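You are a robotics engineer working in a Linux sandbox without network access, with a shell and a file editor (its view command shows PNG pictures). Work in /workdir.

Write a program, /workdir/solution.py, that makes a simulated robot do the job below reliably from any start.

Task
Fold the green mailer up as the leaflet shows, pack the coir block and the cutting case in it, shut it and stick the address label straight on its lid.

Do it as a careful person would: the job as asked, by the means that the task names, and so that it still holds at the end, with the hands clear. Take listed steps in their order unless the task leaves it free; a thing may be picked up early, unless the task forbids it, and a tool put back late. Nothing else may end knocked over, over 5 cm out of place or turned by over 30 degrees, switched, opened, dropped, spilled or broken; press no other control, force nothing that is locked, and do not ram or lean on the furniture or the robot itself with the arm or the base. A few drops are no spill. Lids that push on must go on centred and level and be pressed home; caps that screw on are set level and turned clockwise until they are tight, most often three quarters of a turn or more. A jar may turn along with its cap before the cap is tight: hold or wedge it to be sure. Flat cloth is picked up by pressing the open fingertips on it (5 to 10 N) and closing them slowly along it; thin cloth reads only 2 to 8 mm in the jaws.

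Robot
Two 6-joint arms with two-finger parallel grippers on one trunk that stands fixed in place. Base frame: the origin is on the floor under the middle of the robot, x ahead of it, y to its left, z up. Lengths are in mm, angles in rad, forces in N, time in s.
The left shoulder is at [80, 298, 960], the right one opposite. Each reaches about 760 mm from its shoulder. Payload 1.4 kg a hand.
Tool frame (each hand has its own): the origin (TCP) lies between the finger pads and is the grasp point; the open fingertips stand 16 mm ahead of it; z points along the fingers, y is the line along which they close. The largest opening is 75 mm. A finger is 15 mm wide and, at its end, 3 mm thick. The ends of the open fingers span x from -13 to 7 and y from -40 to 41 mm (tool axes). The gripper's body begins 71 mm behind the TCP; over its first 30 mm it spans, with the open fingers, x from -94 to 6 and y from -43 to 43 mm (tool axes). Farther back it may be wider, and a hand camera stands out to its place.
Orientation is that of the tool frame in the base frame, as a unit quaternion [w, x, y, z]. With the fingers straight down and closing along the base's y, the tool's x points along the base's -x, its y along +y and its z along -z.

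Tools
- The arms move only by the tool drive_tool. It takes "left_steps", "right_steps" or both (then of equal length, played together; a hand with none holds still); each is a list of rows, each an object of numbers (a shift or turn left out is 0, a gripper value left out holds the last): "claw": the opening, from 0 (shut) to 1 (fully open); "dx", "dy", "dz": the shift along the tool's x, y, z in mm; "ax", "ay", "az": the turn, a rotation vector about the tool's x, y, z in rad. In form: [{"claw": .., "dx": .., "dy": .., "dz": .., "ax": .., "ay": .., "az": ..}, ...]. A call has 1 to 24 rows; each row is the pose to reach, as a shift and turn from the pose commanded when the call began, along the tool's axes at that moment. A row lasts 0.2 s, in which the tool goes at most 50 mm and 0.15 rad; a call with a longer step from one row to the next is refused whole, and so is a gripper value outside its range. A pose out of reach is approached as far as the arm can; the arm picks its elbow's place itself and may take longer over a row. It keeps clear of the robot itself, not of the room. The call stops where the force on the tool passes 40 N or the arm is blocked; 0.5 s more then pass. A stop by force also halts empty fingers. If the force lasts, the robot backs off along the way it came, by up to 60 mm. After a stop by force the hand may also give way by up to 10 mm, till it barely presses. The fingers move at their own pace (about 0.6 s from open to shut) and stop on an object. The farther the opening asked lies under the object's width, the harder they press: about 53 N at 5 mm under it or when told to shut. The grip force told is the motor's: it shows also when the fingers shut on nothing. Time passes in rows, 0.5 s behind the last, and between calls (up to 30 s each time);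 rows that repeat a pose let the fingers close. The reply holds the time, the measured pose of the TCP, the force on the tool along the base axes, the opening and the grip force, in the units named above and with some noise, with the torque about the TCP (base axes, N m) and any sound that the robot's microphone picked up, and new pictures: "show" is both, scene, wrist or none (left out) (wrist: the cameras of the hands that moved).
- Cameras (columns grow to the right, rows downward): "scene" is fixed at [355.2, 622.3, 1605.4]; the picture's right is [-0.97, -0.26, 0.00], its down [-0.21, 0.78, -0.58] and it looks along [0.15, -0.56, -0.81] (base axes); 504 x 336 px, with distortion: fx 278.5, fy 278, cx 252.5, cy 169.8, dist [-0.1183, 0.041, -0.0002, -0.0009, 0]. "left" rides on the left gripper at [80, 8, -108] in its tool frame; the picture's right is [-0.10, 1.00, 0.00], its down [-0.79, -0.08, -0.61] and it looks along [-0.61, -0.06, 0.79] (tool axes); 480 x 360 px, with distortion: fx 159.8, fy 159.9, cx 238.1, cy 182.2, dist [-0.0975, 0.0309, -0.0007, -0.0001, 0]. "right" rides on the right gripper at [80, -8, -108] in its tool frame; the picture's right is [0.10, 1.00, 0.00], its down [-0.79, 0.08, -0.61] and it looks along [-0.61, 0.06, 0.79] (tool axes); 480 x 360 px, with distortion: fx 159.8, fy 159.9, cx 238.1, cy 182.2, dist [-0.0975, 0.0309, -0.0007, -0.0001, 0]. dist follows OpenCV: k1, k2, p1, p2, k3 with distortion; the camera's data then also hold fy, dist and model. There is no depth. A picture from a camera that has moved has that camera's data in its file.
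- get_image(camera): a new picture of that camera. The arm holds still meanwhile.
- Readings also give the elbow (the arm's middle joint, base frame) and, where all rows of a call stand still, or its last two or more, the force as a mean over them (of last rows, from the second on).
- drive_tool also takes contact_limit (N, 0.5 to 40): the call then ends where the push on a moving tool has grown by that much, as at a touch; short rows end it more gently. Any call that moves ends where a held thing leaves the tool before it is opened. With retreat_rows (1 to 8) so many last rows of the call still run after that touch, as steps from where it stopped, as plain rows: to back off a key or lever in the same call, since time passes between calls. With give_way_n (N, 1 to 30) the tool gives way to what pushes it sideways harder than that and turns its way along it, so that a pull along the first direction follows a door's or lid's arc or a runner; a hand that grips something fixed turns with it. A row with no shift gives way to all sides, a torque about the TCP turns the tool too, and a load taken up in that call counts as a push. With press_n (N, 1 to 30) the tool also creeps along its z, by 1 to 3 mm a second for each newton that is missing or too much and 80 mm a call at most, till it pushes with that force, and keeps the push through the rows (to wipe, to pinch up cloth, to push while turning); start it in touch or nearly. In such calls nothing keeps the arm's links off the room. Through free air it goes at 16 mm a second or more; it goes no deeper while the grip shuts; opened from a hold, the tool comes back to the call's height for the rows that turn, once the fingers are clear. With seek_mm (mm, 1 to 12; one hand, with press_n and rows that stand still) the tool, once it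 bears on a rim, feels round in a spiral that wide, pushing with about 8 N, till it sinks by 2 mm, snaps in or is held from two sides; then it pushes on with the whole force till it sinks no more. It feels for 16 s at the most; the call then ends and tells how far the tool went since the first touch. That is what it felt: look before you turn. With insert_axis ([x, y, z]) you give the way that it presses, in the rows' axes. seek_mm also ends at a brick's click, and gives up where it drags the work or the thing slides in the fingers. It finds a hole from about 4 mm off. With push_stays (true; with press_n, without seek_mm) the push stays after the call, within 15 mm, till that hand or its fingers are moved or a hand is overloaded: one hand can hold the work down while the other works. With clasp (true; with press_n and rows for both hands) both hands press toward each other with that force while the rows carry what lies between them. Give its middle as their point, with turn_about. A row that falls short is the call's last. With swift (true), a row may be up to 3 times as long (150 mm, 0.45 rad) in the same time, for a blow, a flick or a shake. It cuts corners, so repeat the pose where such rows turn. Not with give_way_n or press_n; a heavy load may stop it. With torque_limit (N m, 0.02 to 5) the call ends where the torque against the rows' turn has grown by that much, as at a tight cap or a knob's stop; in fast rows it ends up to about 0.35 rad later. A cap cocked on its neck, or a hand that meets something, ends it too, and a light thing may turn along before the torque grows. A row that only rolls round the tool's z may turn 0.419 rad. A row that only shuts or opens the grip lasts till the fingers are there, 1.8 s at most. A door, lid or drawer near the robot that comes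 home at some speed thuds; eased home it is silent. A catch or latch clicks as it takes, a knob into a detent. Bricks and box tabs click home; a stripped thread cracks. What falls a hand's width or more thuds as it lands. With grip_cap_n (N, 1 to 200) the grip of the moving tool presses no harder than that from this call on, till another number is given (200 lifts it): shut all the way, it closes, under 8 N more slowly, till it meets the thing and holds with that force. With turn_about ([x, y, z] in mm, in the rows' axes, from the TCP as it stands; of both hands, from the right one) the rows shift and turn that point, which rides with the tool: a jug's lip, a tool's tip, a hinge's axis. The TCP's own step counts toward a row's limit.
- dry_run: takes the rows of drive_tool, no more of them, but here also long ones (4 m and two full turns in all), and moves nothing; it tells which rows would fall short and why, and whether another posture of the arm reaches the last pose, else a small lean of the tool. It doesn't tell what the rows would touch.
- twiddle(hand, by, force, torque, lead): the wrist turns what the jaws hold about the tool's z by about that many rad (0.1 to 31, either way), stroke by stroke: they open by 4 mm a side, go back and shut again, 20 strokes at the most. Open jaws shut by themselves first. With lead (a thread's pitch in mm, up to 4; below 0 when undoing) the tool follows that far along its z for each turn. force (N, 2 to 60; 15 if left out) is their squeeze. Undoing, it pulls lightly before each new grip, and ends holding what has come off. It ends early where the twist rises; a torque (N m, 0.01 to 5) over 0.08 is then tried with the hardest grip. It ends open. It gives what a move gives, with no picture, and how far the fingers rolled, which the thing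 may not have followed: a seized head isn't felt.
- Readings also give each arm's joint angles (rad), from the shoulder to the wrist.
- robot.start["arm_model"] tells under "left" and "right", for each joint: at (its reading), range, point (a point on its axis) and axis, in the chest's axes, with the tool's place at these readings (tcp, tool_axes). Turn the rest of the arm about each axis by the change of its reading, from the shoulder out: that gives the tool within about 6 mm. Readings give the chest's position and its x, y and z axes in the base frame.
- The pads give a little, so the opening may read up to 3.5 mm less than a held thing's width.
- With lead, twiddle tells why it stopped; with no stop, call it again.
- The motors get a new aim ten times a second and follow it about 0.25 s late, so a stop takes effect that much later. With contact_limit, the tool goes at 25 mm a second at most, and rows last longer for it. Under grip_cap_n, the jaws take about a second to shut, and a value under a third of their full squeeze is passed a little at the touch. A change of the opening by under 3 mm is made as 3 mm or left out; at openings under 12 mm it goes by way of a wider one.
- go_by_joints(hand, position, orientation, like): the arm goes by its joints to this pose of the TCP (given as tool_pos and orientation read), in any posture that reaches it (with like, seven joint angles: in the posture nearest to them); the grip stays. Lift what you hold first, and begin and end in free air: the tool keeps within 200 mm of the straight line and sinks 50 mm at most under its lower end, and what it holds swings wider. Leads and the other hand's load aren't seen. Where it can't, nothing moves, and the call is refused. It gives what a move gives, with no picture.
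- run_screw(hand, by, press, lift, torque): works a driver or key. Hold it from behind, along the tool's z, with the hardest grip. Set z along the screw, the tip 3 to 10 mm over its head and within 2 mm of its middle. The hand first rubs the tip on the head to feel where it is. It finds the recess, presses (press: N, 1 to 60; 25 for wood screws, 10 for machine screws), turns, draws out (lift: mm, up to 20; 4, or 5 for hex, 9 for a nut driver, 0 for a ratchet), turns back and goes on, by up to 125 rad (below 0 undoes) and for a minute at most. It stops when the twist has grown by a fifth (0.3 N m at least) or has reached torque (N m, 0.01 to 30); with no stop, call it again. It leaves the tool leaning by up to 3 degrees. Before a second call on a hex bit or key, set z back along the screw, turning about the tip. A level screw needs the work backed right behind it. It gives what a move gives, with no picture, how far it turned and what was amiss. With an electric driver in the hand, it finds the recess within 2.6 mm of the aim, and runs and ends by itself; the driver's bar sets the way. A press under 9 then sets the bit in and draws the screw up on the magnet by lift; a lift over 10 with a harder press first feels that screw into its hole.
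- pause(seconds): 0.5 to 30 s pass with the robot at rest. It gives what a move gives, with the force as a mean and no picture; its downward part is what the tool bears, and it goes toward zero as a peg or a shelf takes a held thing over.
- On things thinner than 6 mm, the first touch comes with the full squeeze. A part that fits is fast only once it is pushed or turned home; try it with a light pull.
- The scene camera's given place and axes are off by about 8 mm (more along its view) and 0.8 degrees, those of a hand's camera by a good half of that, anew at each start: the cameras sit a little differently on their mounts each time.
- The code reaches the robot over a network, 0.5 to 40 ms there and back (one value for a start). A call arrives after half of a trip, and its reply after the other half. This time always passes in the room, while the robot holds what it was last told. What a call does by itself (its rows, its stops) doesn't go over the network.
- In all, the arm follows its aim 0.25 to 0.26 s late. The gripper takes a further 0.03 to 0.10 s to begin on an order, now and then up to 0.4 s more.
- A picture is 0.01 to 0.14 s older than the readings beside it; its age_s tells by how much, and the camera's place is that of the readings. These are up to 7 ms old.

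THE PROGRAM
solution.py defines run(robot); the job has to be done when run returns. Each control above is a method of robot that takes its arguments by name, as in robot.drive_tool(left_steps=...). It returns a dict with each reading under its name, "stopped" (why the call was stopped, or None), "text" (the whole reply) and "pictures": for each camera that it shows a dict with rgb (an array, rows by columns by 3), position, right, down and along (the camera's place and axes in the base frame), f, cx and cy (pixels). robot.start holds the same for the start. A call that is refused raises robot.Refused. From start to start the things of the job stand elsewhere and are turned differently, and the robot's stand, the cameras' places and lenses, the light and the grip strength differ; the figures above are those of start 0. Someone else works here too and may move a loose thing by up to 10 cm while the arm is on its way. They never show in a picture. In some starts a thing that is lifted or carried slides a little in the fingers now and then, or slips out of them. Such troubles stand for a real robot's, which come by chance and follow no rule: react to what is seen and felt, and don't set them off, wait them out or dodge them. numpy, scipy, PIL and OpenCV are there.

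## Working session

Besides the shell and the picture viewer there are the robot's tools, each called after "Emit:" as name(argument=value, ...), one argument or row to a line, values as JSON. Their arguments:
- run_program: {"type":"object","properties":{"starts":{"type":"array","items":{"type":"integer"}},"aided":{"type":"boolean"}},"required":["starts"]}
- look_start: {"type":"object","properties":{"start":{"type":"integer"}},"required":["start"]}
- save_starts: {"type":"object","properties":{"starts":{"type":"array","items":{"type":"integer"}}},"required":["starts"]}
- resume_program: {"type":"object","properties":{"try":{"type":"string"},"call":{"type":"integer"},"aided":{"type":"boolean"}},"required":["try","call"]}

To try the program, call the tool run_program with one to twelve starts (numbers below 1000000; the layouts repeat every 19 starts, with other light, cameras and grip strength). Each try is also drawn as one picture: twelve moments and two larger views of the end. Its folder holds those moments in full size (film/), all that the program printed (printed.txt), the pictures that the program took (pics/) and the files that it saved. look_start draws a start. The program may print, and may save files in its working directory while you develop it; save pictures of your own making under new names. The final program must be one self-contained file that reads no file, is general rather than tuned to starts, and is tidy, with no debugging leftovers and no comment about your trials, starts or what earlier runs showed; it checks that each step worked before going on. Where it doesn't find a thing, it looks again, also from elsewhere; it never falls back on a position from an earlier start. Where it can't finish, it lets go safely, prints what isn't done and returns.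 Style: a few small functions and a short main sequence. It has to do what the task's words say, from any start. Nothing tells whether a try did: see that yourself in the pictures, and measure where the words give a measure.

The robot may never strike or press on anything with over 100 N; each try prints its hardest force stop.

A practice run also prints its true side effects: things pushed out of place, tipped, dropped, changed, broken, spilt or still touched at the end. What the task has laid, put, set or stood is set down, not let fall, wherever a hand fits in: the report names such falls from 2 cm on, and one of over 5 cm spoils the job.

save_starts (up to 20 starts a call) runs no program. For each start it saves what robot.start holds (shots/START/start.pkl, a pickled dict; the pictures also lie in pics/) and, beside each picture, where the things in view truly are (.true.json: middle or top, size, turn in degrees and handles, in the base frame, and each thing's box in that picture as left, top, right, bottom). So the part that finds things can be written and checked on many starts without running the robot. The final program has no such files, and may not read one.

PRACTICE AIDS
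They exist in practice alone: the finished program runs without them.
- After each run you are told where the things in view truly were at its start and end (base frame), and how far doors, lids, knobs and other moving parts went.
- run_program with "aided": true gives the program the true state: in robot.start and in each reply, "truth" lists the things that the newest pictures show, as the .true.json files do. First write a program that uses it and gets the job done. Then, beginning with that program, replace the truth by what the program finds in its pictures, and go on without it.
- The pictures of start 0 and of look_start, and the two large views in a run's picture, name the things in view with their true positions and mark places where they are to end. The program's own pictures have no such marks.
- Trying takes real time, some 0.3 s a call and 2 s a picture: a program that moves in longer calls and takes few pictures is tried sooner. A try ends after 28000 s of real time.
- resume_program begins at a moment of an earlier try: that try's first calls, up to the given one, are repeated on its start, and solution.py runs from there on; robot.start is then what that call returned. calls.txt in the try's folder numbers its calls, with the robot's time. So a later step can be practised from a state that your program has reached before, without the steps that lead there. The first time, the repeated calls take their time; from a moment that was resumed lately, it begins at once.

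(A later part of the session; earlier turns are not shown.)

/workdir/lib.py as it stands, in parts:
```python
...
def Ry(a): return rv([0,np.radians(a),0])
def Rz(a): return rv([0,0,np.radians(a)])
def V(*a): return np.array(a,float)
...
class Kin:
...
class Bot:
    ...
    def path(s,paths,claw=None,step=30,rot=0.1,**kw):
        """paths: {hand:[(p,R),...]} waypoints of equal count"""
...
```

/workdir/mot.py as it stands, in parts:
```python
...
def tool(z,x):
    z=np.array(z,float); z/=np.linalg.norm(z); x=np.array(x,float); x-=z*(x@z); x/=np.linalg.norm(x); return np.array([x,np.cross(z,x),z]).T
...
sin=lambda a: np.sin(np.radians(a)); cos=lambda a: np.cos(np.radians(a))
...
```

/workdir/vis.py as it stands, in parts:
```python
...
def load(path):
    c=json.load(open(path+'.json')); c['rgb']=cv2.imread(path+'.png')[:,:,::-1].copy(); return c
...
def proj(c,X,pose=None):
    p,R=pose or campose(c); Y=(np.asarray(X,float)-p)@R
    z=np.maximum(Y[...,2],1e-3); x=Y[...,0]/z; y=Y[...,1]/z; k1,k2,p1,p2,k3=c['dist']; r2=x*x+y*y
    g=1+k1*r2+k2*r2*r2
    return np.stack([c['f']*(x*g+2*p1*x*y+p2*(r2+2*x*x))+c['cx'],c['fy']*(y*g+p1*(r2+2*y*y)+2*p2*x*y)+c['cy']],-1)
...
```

View /workdir/tmp/c.png

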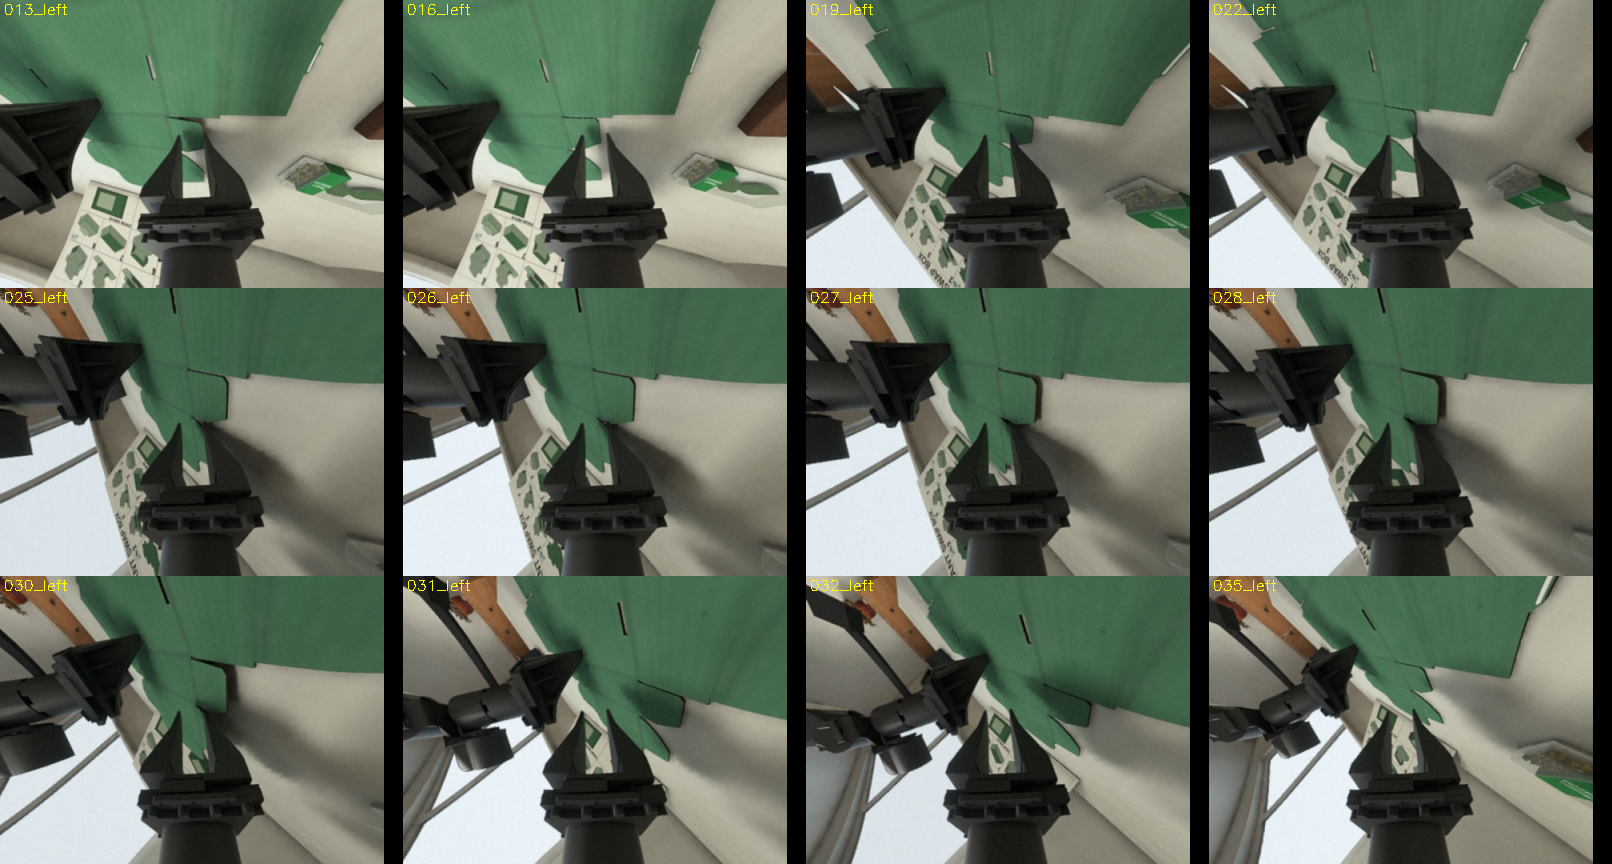

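```bash
cd /workdir && cat vis.py && python3 -c "
import pickle,numpy as np
np.set_printoptions(precision=3,suppress=True,linewidth=200)
s=pickle.load(open('shots/0/start.pkl','rb'))
for h in ('left','right'):
    for k,v in s['arm_model'][h].items(): print(h,k,np.array(v).tolist())
print([k for k in s])
"
```

```text
import numpy as np, cv2, json
from lib import *
def load(path):
    c=json.load(open(path+'.json')); c['rgb']=cv2.imread(path+'.png')[:,:,::-1].copy(); return c
def campose(c):
    R=np.array([c['right'],c['down'],c['along']],float).T
    return np.array(c['position'],float),Rot.from_matrix(R).as_matrix()
def proj(c,X,pose=None):
    p,R=pose or campose(c); Y=(np.asarray(X,float)-p)@R
    z=np.maximum(Y[...,2],1e-3); x=Y[...,0]/z; y=Y[...,1]/z; k1,k2,p1,p2,k3=c['dist']; r2=x*x+y*y
    g=1+k1*r2+k2*r2*r2
    return np.stack([c['f']*(x*g+2*p1*x*y+p2*(r2+2*x*x))+c['cx'],c['fy']*(y*g+p1*(r2+2*y*y)+2*p2*x*y)+c['cy']],-1)
def rays(c,px,pose=None):
    p,R=pose or campose(c); px=np.asarray(px,float); xd=(px[...,0]-c['cx'])/c['f']; yd=(px[...,1]-c['cy'])/c['fy']
    k1,k2,p1,p2,k3=c['dist']; rd=np.hypot(xd,yd)+1e-9; x,y=xd,yd
    for i in range(8):
        r2=x*x+y*y; xx=xd-(2*p1*x*y+p2*(r2+2*x*x)); yy=yd-(p1*(r2+2*y*y)+2*p2*x*y); rd=np.hypot(xx,yy)+1e-9; r=np.sqrt(r2)+1e-9
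        r=r-(r*(1+k1*r*r+k2*r**4)-rd)/(1+3*k1*r*r+5*k2*r**4); x=xx*r/rd; y=yy*r/rd
    return np.stack([x,y,np.ones_like(x)],-1)@R.T
def onplane(c,px,z,pose=None):
    p,R=pose or campose(c); d=rays(c,px,(p,R)); return p+d*((z-p[2])/d[...,2])[...,None]
def rectify(c,o,M,ur,vr,s,pose=None):
    u,v=np.meshgrid(np.arange(ur[0],ur[1],1/s),np.arange(vr[1],vr[0],-1/s))
    X=o+u[...,None]*M[:,0]+v[...,None]*M[:,1]; px=proj(c,X,pose).astype(np.float32)
    return cv2.remap(c['rgb'],px[...,0],px[...,1],cv2.INTER_CUBIC)
from scipy.ndimage import map_coordinates
from scipy.optimize import least_squares
def greenness(rgb):
    f=rgb.astype(np.float32); return (f[...,1]-np.maximum(f[...,0],f[...,2]))/(f[...,1]+15)
def sample(img,px):
    px=px.astype(np.float32); sh=px.shape[:-1]
    o=cv2.remap(img,px[...,0].reshape(sh[0],-1),px[...,1].reshape(sh[0],-1),cv2.INTER_LINEAR,borderMode=cv2.BORDER_REPLICATE)
    return o.reshape(sh+img.shape[2:])
def find_edges(c,px,n,reach):
    """offset along n (px) of the nearest green-to-pale edge"""
    f=c['rgb'].astype(np.float32); t=np.arange(-reach-3,reach+3.1,0.5)
    prof=sample(f,px[:,None]+n[:,None]*t[None,:,None]); g=greenness(prof); br=prof[...,0]
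    a,b=slice(0,-10),slice(10,None)
    ok=(g[:,a]>0.13)&(g[:,b]<0.09)&(br[:,b]>1.25*br[:,a])
    grad=np.gradient(br,axis=1)[:,5:-5]
    sc=np.where(ok,grad,0)*np.exp(-0.5*(t[5:-5]/(reach+1))**2); k=sc.argmax(1); i=np.arange(len(px))
    k=np.clip(k,1,sc.shape[1]-2); y0,y1,y2=grad[i,k-1],grad[i,k],grad[i,k+1]
    off=t[5:-5][k]+0.5*np.clip(0.5*(y0-y2)/np.minimum(y0-2*y1+y2,-1e-3),-1,1)
    h,w=f.shape[:2]
    return off,(sc.max(1)>1)&(px[:,0]>3)&(px[:,0]<w-4)&(px[:,1]>3)&(px[:,1]<h-4)
HALF=[[(-98.6,0),(-103.4,8.5),(-110,10.5),(-110,93)],[(-108,93),(-106.3,116),(-92.3,140),(-58,140)],[(-53,143),(-53,155.5)],[(-49.2,157),(-46,219),(-10,219)],
 [(10,219),(46,219),(49.2,157)],[(53,155.5),(53,143)],[(58,140),(92.3,140),(106.3,116),(107.5,100)],[(116,97),(118.6,103.4),(131.7,118.3),(154.3,134.3),(186,134.3),(202.2,88)],
 [(212,80),(241.7,80),(250.7,77.6),(258.6,71),(263,60),(263,0)]]
def outline(step=4):
    P=[];N=[]
    for H in HALF:
        H=np.array(H,float)
        for a,b in zip(H,H[1:]):
            L=np.linalg.norm(b-a); n=max(1,int(L/step)); t=(np.arange(n)+.5)/n; d=(b-a)/L
            P.append(a+t[:,None]*(b-a)); N.append(np.tile([-d[1],d[0]],(n,1)))
    P=np.vstack(P);N=np.vstack(N); P=np.vstack([P,P*[1,-1]]);N=np.vstack([N,N*[1,-1]])
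    return np.c_[P,np.full(len(P),3.)],np.c_[N,np.zeros(len(N))]
def upd(po,x): return po[0]+x[:3],rv(x[3:]/200)@po[1]
def meas(c,po,P,N,reach):
    px=proj(c,P,po); t=proj(c,P+np.cross([0,0,1],N)*0.5,po)-px; n=np.c_[t[:,1],-t[:,0]]; n/=np.linalg.norm(n,axis=1)[:,None]+1e-9
    n*=np.sign(((proj(c,P+N*0.5,po)-px)*n).sum(1))[:,None]
    off,ok=find_edges(c,px,n,reach); ok&=((P-po[0])@po[1])[:,2]>30
    return px+n*off[:,None],n,ok
def fit_flat(c,po,P=None,N=None,reaches=(20,20,12,12,8,5,3,2)):
    if P is None: P,N=outline()
    p0=po
    for reach in reaches:
        q,n,ok=meas(c,po,P,N,reach)
        def f(x):
            u=upd(po,x); return np.r_[((proj(c,P[ok],u)-q[ok])*n[ok]).sum(1),(u[0]-p0[0])*0.02*reach,lg(u[1]@p0[1].T)*200*0.01*reach]
        r=least_squares(f,np.zeros(6),loss='soft_l1',f_scale=reach/8,max_nfev=10)
        po=upd(po,r.x)
    return po,ok.sum(),np.median(abs(r.fun))
left at [0.12182, 0.0274, 0.0, 1.6441, 1.46416, 1.58476, 0.12025]
left range [[-2.58309, 3.01942], [-1.53589, 2.05949], [0.0, 0.0], [0.03491, 3.05433], [-1.53589, 1.53589], [0.03491, 3.10669], [-2.05949, 2.05949]]
left point [[60.0, 300.0, -40.9], [79.8, 297.5, 0.0], [79.8, 297.5, 0.0], [87.0, 296.7, 263.9], [335.0, 266.3, 299.0], [374.6, 261.5, 225.2], [335.7, 266.8, 189.7]]
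left axis [[0.0, 0.0, -1.0], [0.1214, 0.9926, 0.0], [0.0, 0.0, 0.0], [0.1214, 0.9926, 0.0], [0.1214, 0.9926, 0.0], [0.9926, -0.1214, 0.0061], [-0.0077, -0.0132, 0.9999]]
left slides [False, False, False, False, False, False, False]
left tcp [292.7, 268.6, 58.4]
left tool_axes [[-1.0, 0.0015, -0.0077], [0.0014, 0.9999, 0.0132], [0.0077, 0.0132, -0.9999]]
right at [0.8409, 0.43808, 0.0, 1.40534, 1.29189, 1.57149, 0.83549]
right range [[-2.58309, 3.01942], [-1.53589, 2.05949], [0.0, 0.0], [0.03491, 3.05433], [-1.53589, 1.53589], [0.03491, 3.10669], [-2.05949, 2.05949]]
right point [[60.0, -300.0, -40.9], [73.3, -285.1, 0.0], [73.3, -285.1, 0.0], [148.0, -201.6, 239.1], [316.1, -13.7, 230.9], [342.7, 16.0, 157.2], [316.6, -13.2, 121.6]]
right axis [[0.0, 0.0, 1.0], [-0.7453, 0.6667, 0.0], [0.0, 0.0, 0.0], [-0.7453, 0.6667, 0.0], [-0.7453, 0.6667, 0.0], [-0.6667, -0.7453, -0.0064], [0.0047, 0.0043, -1.0]]
right slides [False, False, False, False, False, False, False]
right tcp [273.2, -12.9, -9.6]
right tool_axes [[-1.0, -0.0054, -0.0048], [-0.0055, 1.0, 0.0043], [0.0047, 0.0043, -1.0]]
['stopped', 'text', 'time_s', 'left_tool_pos', 'left_orientation', 'left_contact_force', 'left_wrist_torque', 'left_width', 'left_grasp_force', 'left_joint angles', 'left_elbow', 'right_tool_pos', 'right_orientation', 'right_contact_force', 'right_wrist_torque', 'right_width', 'right_grasp_force', 'right_joint angles', 'right_elbow', 'chest position', 'chest axes', 'pictures', 'arm_model']
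```

```bash
cd /workdir && cat > tmp/top.py <<'E'
import sys; sys.path.insert(0,'/workdir')
from vis import *
ims=[]
for n in range(19):
    c=load(f'/workdir/shots/{n}/pics/000_scene')
    s=0.26
    y,x=np.meshgrid(np.arange(800,-700,-1/s),np.arange(1050,50,-1/s))
    px=proj(c,np.stack([x,y,x*0+735],-1)).astype(np.float32)
    im=cv2.remap(c['rgb'],px[...,0],px[...,1],cv2.INTER_LINEAR)[:,:,::-1].copy()
    P=lambda x,y:(int((800-y)*s),int((1050-x)*s))
    for xx in (200,400,600,800): cv2.line(im,P(xx,800),P(xx,770),(0,0,255)); cv2.line(im,P(xx,-670),P(xx,-700),(0,0,255))
    for yy in (-600,-300,0,300,600): cv2.line(im,P(50,yy),P(90,yy),(0,0,255))
    for yy in (300,-300): cv2.circle(im,P(60,yy),int(500*s),(255,200,0),1)
    cv2.putText(im,str(n),(3,16),0,0.6,(0,255,255),2); ims.append(im)
ims.append(ims[0]*0)
cv2.imwrite('/workdir/tmp/c.png',np.vstack([np.hstack(ims[i:i+4]) for i in range(0,20,4)]))
E
python3 tmp/top.py
```

```text
(no output)
```

View /workdir/tmp/c.png

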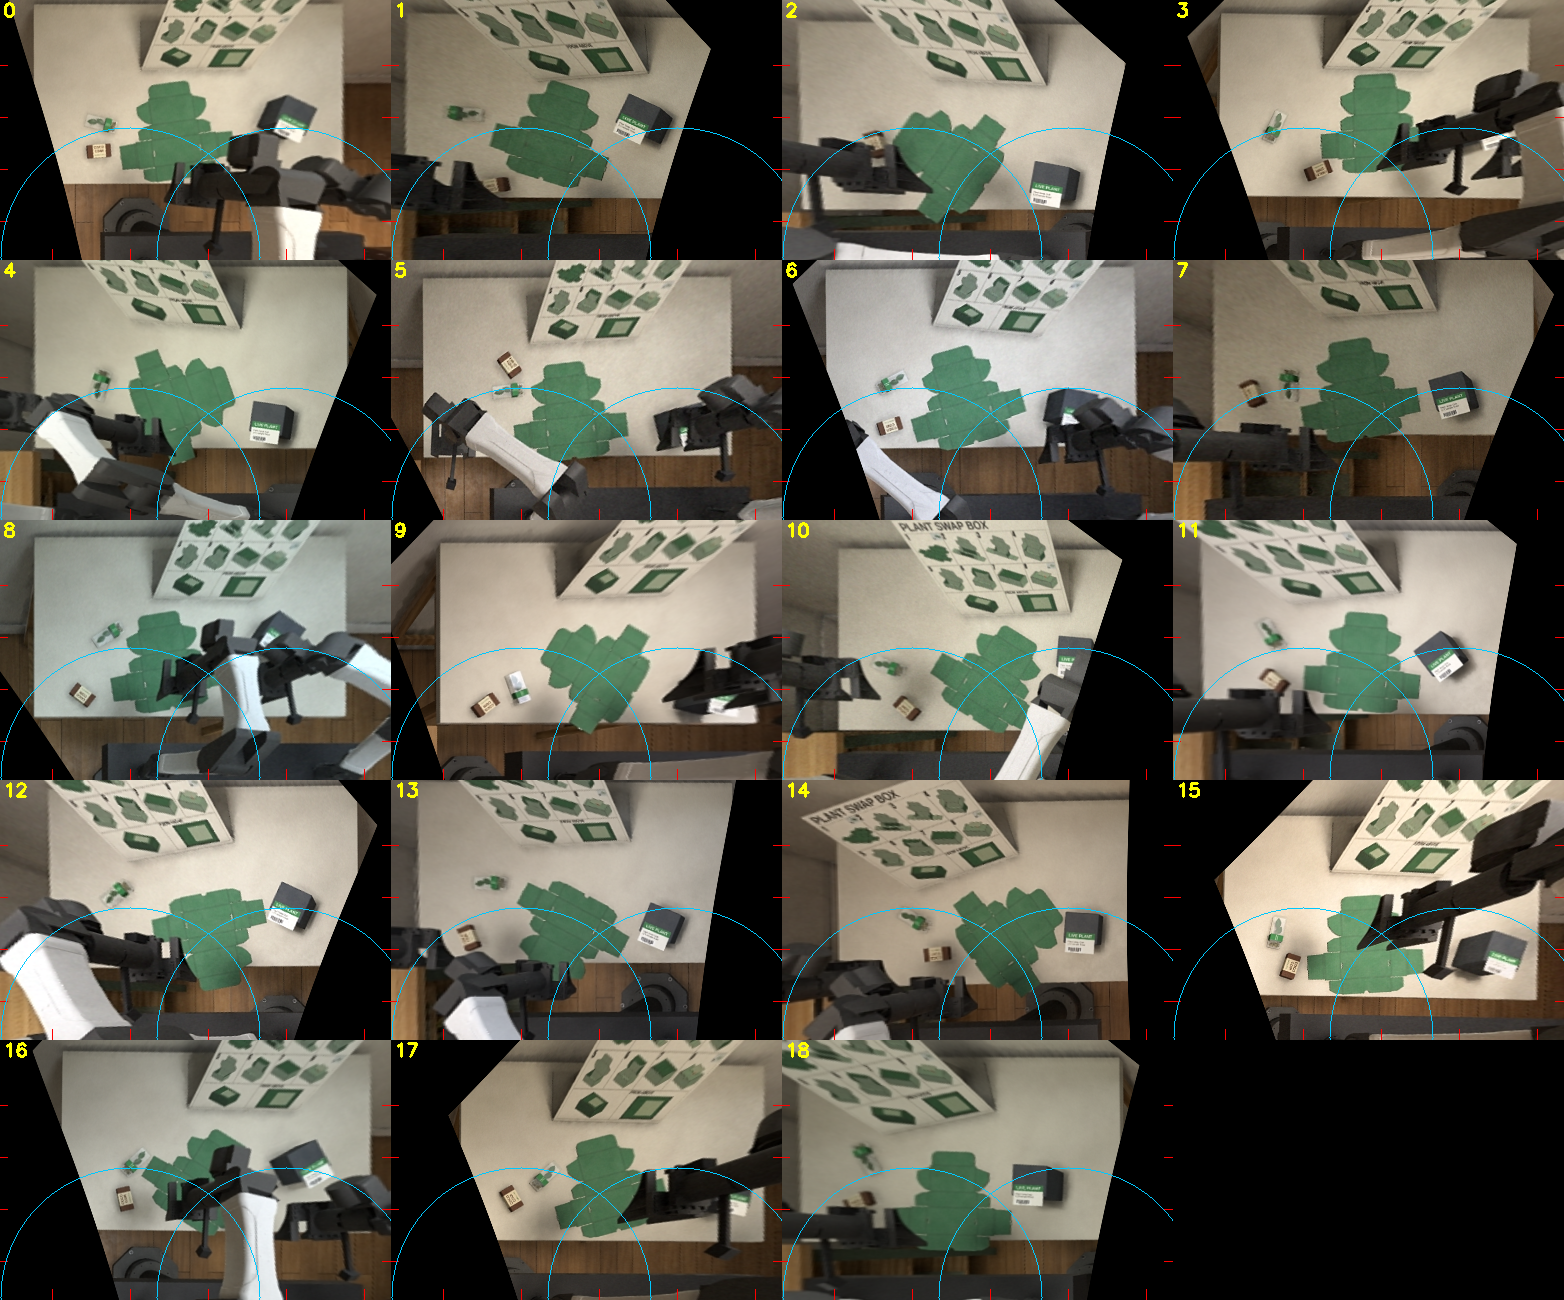

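```bash
cd /workdir
cat > kin2.py <<'E'
from lib import *
UPPER,FORE,NECK,WRIST=264.,252.3,74.,V(-44,0,-166.6)
LO=np.radians([-150,-88,3,-74,-88,-118]); HI=np.radians([150,118,161,102,88,118])
def base(s): return V(60,300*s,960)
def rot(k,a):
    a=np.asarray(a,float); R=np.zeros(a.shape+(3,3)); i,j=(k+1)%3,(k+2)%3
    R[...,k,k]=1; R[...,i,i]=R[...,j,j]=np.cos(a); R[...,j,i]=np.sin(a); R[...,i,j]=-np.sin(a); return R
def fk(s,q):
    q=np.asarray(q); A=rot(2,q[...,0]); pts=[base(s)+0*A[...,0]]; pts.append(pts[0]+20*A[...,0]); F=A
    for k,l in ((1,UPPER),(2,FORE),(3,NECK)):
        F=F@rot(1,q[...,k]); pts.append(pts[-1]+l*F[...,2])
    R=F@rot(0,q[...,4])@rot(2,q[...,5])
    axes=[A[...,2],A[...,1],A[...,1],A[...,1],F[...,0],R[...,2]]
    return pts[-1]-R@WRIST,R,np.stack(pts+pts[-1:],-2),np.stack(axes,-2)
def ik(s,p,R):
    w=p+R@WRIST-base(s); q0=np.arctan2(w[...,1],w[...,0]); T=rot(2,-q0)@R; z=T[...,2]
    d=np.arctan2(z[...,0],z[...,2])%(2*np.pi); q4=-np.arcsin(z[...,1].clip(-1,1))
    r=np.hypot(w[...,0],w[...,1])-20-NECK*np.sin(d); h=w[...,2]-NECK*np.cos(d)
    c=(r*r+h*h-UPPER**2-FORE**2)/(2*UPPER*FORE); q2=np.arccos(c.clip(-1,1))-np.maximum(c-1,0)
    q1=np.arctan2(r,h)-np.arctan2(FORE*np.sin(q2),UPPER+FORE*np.cos(q2))
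    T=rot(0,-q4)@rot(1,-d)@T
    return np.stack([q0,q1,q2,d-q1-q2,q4,np.arctan2(T[...,1,0],T[...,0,0])],-1)
def margin(q): return np.degrees(np.minimum(q-LO,HI-q))
if __name__=='__main__':
    for n in (0,3,7):
        st=pickle.load(open(f'/workdir/shots/{n}/start.pkl','rb'))
        for h,s in (('left',1),('right',-1)):
            k=Kin(st['arm_model'][h])
            for q in (k.at,V(.3,.9,1.3,-.5,1.,1.2),V(-.3,.5,2,.5,2.5,-1.5)):
                p,R=k.fk(q)[:2]; m=ik(s,p,R); print(h,np.degrees(q),np.degrees(m),np.linalg.norm(fk(s,m)[0]-p).round(3))
E
python3 kin2.py
```

```text
left [ 7.   1.6 94.2 83.9 90.8  6.9] [-7.   1.6 80.4 97.7 -0.8 -6.9] 0.0
left [ 17.2  51.6  74.5 -28.6  57.3  68.8] [-17.2  51.5  60.8 -14.9  32.7 -68.7] 0.0
left [-17.2  28.6 114.6  28.6 143.2 -85.9] [ 17.2  28.6 100.8  42.5 -53.2  85.9] 0.0
right [48.2 25.1 80.5 74.  90.  47.9] [48.2 25.1 66.7 87.8  0.  47.9] 0.0
right [ 17.2  51.6  74.5 -28.6  57.3  68.8] [ 17.2  51.5  60.9 -14.9 -32.7  68.8] 0.0
right [-17.2  28.6 114.6  28.6 143.2 -85.9] [-17.2  28.6 100.8  42.5  53.2 -85.9] 0.0
left [13.6  9.7 91.6 78.2 90.4 13.6] [-13.6   9.7  77.8  92.   -0.4 -13.6] 0.0
left [ 17.2  51.6  74.5 -28.6  57.3  68.8] [-17.2  51.5  60.9 -14.9  32.7 -68.7] 0.0
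left [-17.2  28.6 114.6  28.6 143.2 -85.9] [ 17.2  28.6 100.8  42.5 -53.2  85.9] 0.0
right [32.3 17.9 90.4 71.3 89.6 32.2] [32.3 17.9 76.6 85.2 -0.4 32.2] 0.0
right [ 17.2  51.6  74.5 -28.6  57.3  68.8] [ 17.2  51.5  60.9 -15.  -32.7  68.8] 0.0
right [-17.2  28.6 114.6  28.6 143.2 -85.9] [-17.1  28.6 100.8  42.5  53.2 -85.8] 0.0
left [-44.8   5.   89.8  84.9  90.3 -44.7] [44.8  5.  76.  98.7 -0.3 44.7] 0.0
left [ 17.2  51.6  74.5 -28.6  57.3  68.8] [-17.2  51.5  60.9 -15.   32.7 -68.8] 0.0
left [-17.2  28.6 114.6  28.6 143.2 -85.9] [ 17.1  28.6 100.8  42.5 -53.2  85.9] 0.0
right [44.2 17.2 85.9 76.7 90.3 44.1] [44.2 17.1 72.1 90.5  0.3 44.1] 0.0
right [ 17.2  51.6  74.5 -28.6  57.3  68.8] [ 17.2  51.5  60.8 -14.9 -32.7  68.8] 0.0
right [-17.2  28.6 114.6  28.6 143.2 -85.9] [-17.1  28.6 100.8  42.5  53.2 -85.9] 0.0
```

```bash
cd /workdir && cat > tmp/feas.py <<'E'
import sys; sys.path.insert(0,'/workdir')
from kin2 import *
from mot import tool,aim,sin,cos
def feas(s,poses,yaws,xs=range(300,521,40),ys=range(-100,221,40)):
    P=np.array([p for p,R in poses],float); R=np.array([R for p,R in poses])
    print('      '+' | '.join(f'{y:^{4*len(ys)}}' for y in yaws))
    for x in xs:
        row=[]
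        for yaw in yaws:
            M=Rz(yaw); o=''
            for y in list(ys)[::-1]:
                q=ik(s,V(x,y,735)+(P-16*R[:,:,2])@M.T,M@R); m=margin(q); m[:,2]*=0.5
                o+=f'{m.min():4.0f}' if m.min()>0 else '  .'+str(m.min(0).argmin())
            row.append(o)
        print(f'{x:4d}  '+' | '.join(row))
if __name__=='__main__':
  for cam in (1,-1):
    print('front wall, right arm, camera toward v',cam)
    feas(-1,[(V(-51.5,0,0)+32*(e:=V(-cos(t),0,sin(t))),tool(-e,(0,cam,0))) for t in (35,60,90,120,152)],(30,60,90,120))
    print('flap, left arm, camera toward v',cam)
    feas(1,[(V(51.5,0,0)+185*(e:=V(cos(t),0,sin(t))),tool(-Ry(0)@V(cos(max(t,35)),0,sin(max(t,35))),(0,cam,0))) for t in (10,35,60,90,110)],(30,60,90,120))
    print('flap late')
    feas(1,[(V(51.5,0,0)+185*(e:=V(cos(t),0,sin(t))),tool(-e,(0,cam,0))) for t in (120,135,150)],(30,60,90,120),ys=range(20,341,40))
E
python3 tmp/feas.py
```

```text
front wall, right arm, camera toward v 1
                       30                  |                  60                  |                  90                  |                 120                 
 300    .3  .3  .3  .3  .3  .3  .3  .3  .3 |   .3  .3  .3  .3  .3  .3  .3  .3  .3 |   .3  .3  .3  .3  .3  .3  .3  .3  .3 |   .3  .3  .3  .3  .3  .3  .3   1  13
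 340    .3  .3  .3  .3  .3  .3  .3  .3  .3 |   .3  .3  .3  .3  .3  .3  .3  .3  .3 |   .3  .3  .3  .3  .3  .3  .3  .3  .3 |   .3  .3  .3  .3  .3  .3  .3  .3  13
 380    .3  .3  .3  .3  .3  .3  .3  .3  .3 |   .3  .3  .3  .3  .3  .3  .3  .3  .3 |   .3  .3  .3  .3  .3  .3  .3  .3  .3 |   .3  .3  .3  .3  .3  .3  .3  .3   1
 420    .3  .3  .3  .3  .3  .3  .3  .3  .3 |   .3  .3  .3  .3  .3  .3  .3  .3  .3 |   .3  .3  .3  .3  .3  .3  .3  .3  .3 |   .3  .3  .3  .3  .3  .3  .3  .3  .3
 460    .3  .3  .3  .3  .3  .3  .3  .3  .3 |   .3  .3  .3  .3  .3  .3  .3  .3  .3 |   .3  .3  .3  .3  .3  .3  .3  .3  .3 |   .3  .3  .3  .3  .3  .3  .3  .3  .3
 500    .3  .3  .3  .3  .3  .3  .3  .3  .3 |   .3  .3  .3  .3  .3  .3  .3  .3  .3 |   .3  .3  .3  .3  .3  .3  .3  .3  .3 |   .3  .3  .3  .3  .3  .3  .3  .3  .3
flap, left arm, camera toward v 1
                       30                  |                  60                  |                  90                  |                 120                 
 300    .3  .3  .3  .3  .3  .3  .3  .3  .3 |   .3  .3  .3  .3  .3  .3  .3  .3  .3 |   .3   4   9   5  .3  .3  .3  .3  .3 |    9   6   3  .3  .3  .3  .3  .3  .3
 340    .3  .3  .3  .3  .3  .3  .3  .3  .3 |   .3  .3  .3  .3  .3  .3  .3  .3  .3 |   .3   1   6   1  .3  .3  .3  .3  .3 |    6   3  .3  .3  .3  .3  .3  .3  .3
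 380    .3  .3  .3  .3  .3  .3  .3  .3  .3 |   .3  .3  .3  .3  .3  .3  .3  .3  .3 |   .3  .3   2  .3  .3  .3  .3  .3  .3 |    1  .3  .3  .3  .3  .3  .3  .3  .3
 420    .3  .3  .3  .3  .3  .3  .3  .3  .3 |   .3  .3  .3  .3  .3  .3  .3  .3  .3 |   .3  .3  .3  .3  .3  .3  .3  .3  .3 |   .3  .3  .3  .3  .3  .3  .3  .3  .3
 460    .3  .3  .3  .3  .3  .3  .3  .3  .3 |   .3  .3  .3  .3  .3  .3  .3  .3  .3 |   .3  .3  .3  .3  .3  .3  .3  .3  .3 |   .3  .3  .3  .3  .3  .3  .3  .3  .3
 500    .3  .3  .3  .3  .3  .3  .3  .3  .3 |   .3  .3  .3  .3  .3  .3  .3  .3  .3 |   .3  .3  .3  .3  .3  .3  .3  .3  .3 |   .3  .3  .3  .3  .3  .3  .3  .3  .3
flap late
                       30                  |                  60                  |                  90                  |                 120                 
 300     7  11  15  20  25  21  14   6  .3 |   20  22  14   6  .3  .3  .3  .3  .3 |    4  .3  .3  .3  .3  .3  .3  .3  .3 |   .3  .3  .3  .3  .3  .3  .3  .3  .3
 340     6  11  16  21  26  28  20  11   1 |   23  25  16   7  .3  .3  .3  .3  .3 |    1  .3  .3  .3  .3  .3  .3  .3  .3 |   .3  .3  .3  .3  .3  .3  .3  .3  .3
 380     5  11  16  22  27  30  27  17   6 |   27  27  17   8  .3  .3  .3  .3  .3 |   .3  .3  .3  .3  .3  .3  .3  .3  .3 |   .3  .3  .3  .3  .3  .3  .3  .3  .3
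 420     7  12  17  22  28  28  29  24  11 |   29  30  19   8  .3  .3  .3  .3  .3 |   .3  .3  .3  .3  .3  .3  .3  .3  .3 |   .3  .3  .3  .3  .3  .3  .3  .3  .3
 460    10  14  18  24  28  28  28  24  14 |   28  29  20   7  .3  .3  .3  .3  .3 |   .3  .3  .3  .3  .3  .3  .3  .3  .3 |   .3  .3  .3  .3  .3  .3  .3  .3  .3
 500    13  17  21  26  29  28  26  18  .2 |   28  29  20   5  .3  .3  .3  .3  .3 |   .3  .3  .3  .3  .3  .3  .3  .3  .3 |   .3  .3  .3  .3  .3  .3  .3  .3  .3
front wall, right arm, camera toward v -1
                       30                  |                  60                  |                  90                  |                 120                 
 300    .3  .3  .3  .3  .3  .3  .3  .3  .3 |   .3  .3  .3  .3  .3  .3  .3  .3  .3 |   .3  .3  .3  .3  .3  .3  .5  .5  .5 |   .3  .3  .3  .5  .5  .5  .5  .5  .5
 340    .3  .3  .3  .3  .3  .3  .3  .3  .3 |   .3  .3  .3  .3  .3  .3  .3  .3  .3 |   .3  .3  .3  .3  .3  .3  .5  .5  .5 |   .3  .3  .5  .5  .5  .5  .5  .5  .5
 380    .3  .3  .3  .3  .3  .3  .3  .3  .3 |   .3  .3  .3  .3  .3  .3  .3  .3  .3 |   .3  .3  .3  .3  .3  .3  .3  .5  .5 |   .3  .3  .5  .5  .5  .5  .5  .5  .5
 420    .3  .3  .3  .3  .3  .3  .3  .3  .3 |   .3  .3  .3  .3  .3  .3  .3  .3  .3 |   .3  .3  .3  .3  .3  .3  .3  .5  .5 |   .3  .3  .3  .5  .5  .5  .5  .5  .5
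 460    .3  .3  .3  .3  .3  .3  .3  .3  .3 |   .3  .3  .3  .3  .3  .3  .3  .3  .3 |   .3  .3  .3  .3  .3  .3  .3  .5  .5 |   .3  .3  .3  .5  .5  .5  .5  .5  .5
 500    .3  .3  .3  .3  .3  .3  .3  .3  .3 |   .3  .3  .3  .3  .3  .3  .3  .3  .3 |   .3  .3  .3  .3  .3  .3  .3  .5  .5 |   .3  .3  .3  .5  .5  .5  .5  .5  .5
flap, left arm, camera toward v -1
                       30                  |                  60                  |                  90                  |                 120                 
 300    .3  .3  .3  .5  .5  .5  .5  .5  .5 |   .5  .5  .5  .5  .5  .5  .5  .5  .5 |   .5  .5  .5  .5  .5  .5  .5  .5  .5 |   .5  .5  .5  .5  .5  .5  .1  .1  .3
 340    .3  .3  .3  .3  .3  .3  .3  .3  .3 |   .5  .5  .5  .5  .5  .5  .5  .5  .5 |   .5  .5  .5  .5  .5  .5  .5  .5  .5 |   .5  .5  .5  .5  .5  .5  .1  .1  .3
 380    .3  .3  .3  .3  .3  .3  .3  .3  .3 |   .5  .5  .5  .5  .5  .5  .5  .5  .5 |   .5  .5  .5  .5  .5  .5  .5  .5  .5 |   .5  .5  .5  .5  .5  .5  .3  .3  .3
 420    .3  .3  .3  .3  .3  .3  .3  .3  .3 |   .3  .5  .5  .5  .5  .5  .5  .5  .5 |   .5  .5  .5  .5  .5  .5  .5  .5  .5 |   .5  .5  .5  .5  .5  .3  .3  .3  .3
 460    .3  .3  .3  .3  .3  .3  .3  .3  .3 |   .3  .3  .5  .5  .5  .5  .5  .5  .5 |   .5  .5  .5  .5  .5  .5  .5  .5  .5 |   .5  .5  .5  .5  .5  .3  .3  .3  .3
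 500    .3  .3  .3  .3  .3  .3  .3  .3  .3 |   .3  .3  .3  .3  .3  .5  .5  .5  .5 |   .5  .5  .5  .5  .5  .5  .5  .5  .5 |   .5  .5  .5  .5  .5  .3  .3  .3  .3
flap late
                       30                  |                  60                  |                  90                  |                 120                 
 300    .5  .5  .5  .5  .5  .5  .5  .5  .5 |   .5  .5  .5  .5  .5  .5  .5  .3  .3 |   .5  .5  .5  .3  .3  .3  .3  .3  .3 |   .3  .3  .3  .3  .3  .3  .3  .3  .3
 340    .5  .5  .5  .5  .5  .5  .5  .5  .5 |   .5  .5  .5  .5  .5  .5  .5  .5  .3 |   .5  .5  .5  .5  .3  .3  .3  .3  .3 |   .3  .3  .3  .3  .3  .3  .3  .3  .3
 380    .5  .5  .5  .5  .5  .5  .5  .5  .5 |   .5  .5  .5  .5  .5  .5  .5  .5  .3 |   .5  .5  .5  .3  .3  .3  .3  .3  .3 |   .3  .3  .3  .3  .3  .3  .3  .3  .3
 420    .5  .5  .5  .5  .5  .5  .5  .5  .5 |   .5  .5  .5  .5  .5  .5  .5  .5  .3 |   .5  .5  .5  .3  .3  .3  .3  .3  .3 |   .3  .3  .3  .3  .3  .3  .3  .3  .3
 460    .5  .5  .5  .5  .5  .5  .5  .5  .5 |   .5  .5  .5  .5  .5  .5  .5  .5  .3 |   .5  .5  .5  .3  .3  .3  .3  .3  .3 |   .3  .3  .3  .3  .3  .3  .3  .3  .3
 500     0  .5  .5  .5  .5  .5  .5  .5  .5 |   .5  .5  .5  .5  .5  .5  .5  .5  .3 |   .5  .5  .3  .3  .3  .3  .3  .3  .3 |   .3  .3  .3  .3  .3  .3  .3  .3  .3
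```

```bash
cd /workdir && cat > tmp/f2.py <<'E'
import sys; sys.path.insert(0,'/workdir')
from kin2 import *
lam=np.arange(-70,140,2.)
for side,roll in ((0,0),(0,90),(45,0),(45,90),(45,-90)):
    print('side lean',side,'roll',roll,' rows z, cols tip radius 250..750: range of lean toward shoulder')
    for z in (5,60,120,190):
        o=''
        for r in range(250,760,50):
            R=rot(1,np.radians(180-lam))@Rx(side)@Rz(roll)
            m=margin(ik(1,V(60+r,300,735+z)-16*R[:,:,2],R)); m[:,2]*=.5; ok=m.min(1)>4
            o+=f'{lam[ok].min():5.0f}..{lam[ok].max():<4.0f}' if ok.any() else '     -     '
        print(f'{z:4d}',o)
E
python3 tmp/f2.py
```

```text
side lean 0 roll 0  rows z, cols tip radius 250..750: range of lean toward shoulder
   5   -46..34    -36..46    -28..58    -18..64     -8..68      4..74     14..80     26..86     38..94     50..112    70..96  
  60   -42..38    -32..48    -24..62    -14..70     -6..74      6..78     16..84     28..88     38..96     50..108    66..108 
 120   -32..46    -24..54    -16..64    -10..76     -2..80      8..84     20..88     30..94     40..100    52..110    68..116 
 190   -18..62    -12..66     -6..74      0..86      6..88     14..92     26..94     36..100    46..104    56..114    70..124 
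side lean 0 roll 90  rows z, cols tip radius 250..750: range of lean toward shoulder
   5   -48..26    -40..40    -32..54    -24..58    -16..64     -6..70      6..76     16..84     28..96     42..102    64..82  
  60   -42..30    -34..40    -28..58    -20..64    -12..68     -4..74      6..80     18..86     30..96     42..110    60..96  
 120   -34..38    -26..46    -20..58    -14..70     -8..74      0..80     10..84     20..90     32..98     44..118    60..104 
 190   -18..54    -14..58    -10..66     -6..80      0..84      6..86     16..90     26..96     36..104    48..126    62..112 
side lean 45 roll 0  rows z, cols tip radius 250..750: range of lean toward shoulder
   5   -42..80    -32..78    -22..76    -12..78      0..80     14..84     26..90     40..96     56..110      -          -     
  60   -38..80    -26..82    -18..80     -8..80      2..84     14..86     28..92     40..98     56..108    76..100      -     
 120   -26..80    -18..84    -10..84     -2..84      6..86     16..90     30..94     42..100    56..108    74..110      -     
 190    -8..80     -4..88      2..88      8..90     14..92     22..96     34..98     46..104    60..112    76..118      -     
side lean 45 roll 90  rows z, cols tip radius 250..750: range of lean toward shoulder
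   5   -44..-14   -36..-4    -26..8     -18..70    -10..74     -2..78     10..82     24..90     36..104    54..94       -     
  60   -36..-14   -28..-4    -22..72    -14..74     -8..76      2..80     12..86     24..92     36..102    52..102      -     
 120   -24..-14   -18..-4    -14..78     -8..78     -2..80      6..84     14..88     26..94     38..102    52..110    76..88  
 190      -        -4..-4     -2..84      2..84      8..86     12..90     20..94     32..98     42..106    56..118    76..100 
side lean 45 roll -90  rows z, cols tip radius 250..750: range of lean toward shoulder
   5   -48..80    -38..82    -28..80    -18..80     -8..84      6..88     24..94     42..102      -          -          -     
  60   -42..80    -32..84    -24..82    -16..82     -6..84      6..88     22..94     40..112    62..94       -          -     
 120   -32..80    -24..84    -16..84     -8..84      0..88     10..92     24..96     40..106    60..104      -          -     
 190   -12..80     -8..88     -4..88      2..88      8..92     16..96     28..100    44..108    62..112      -          -     
```

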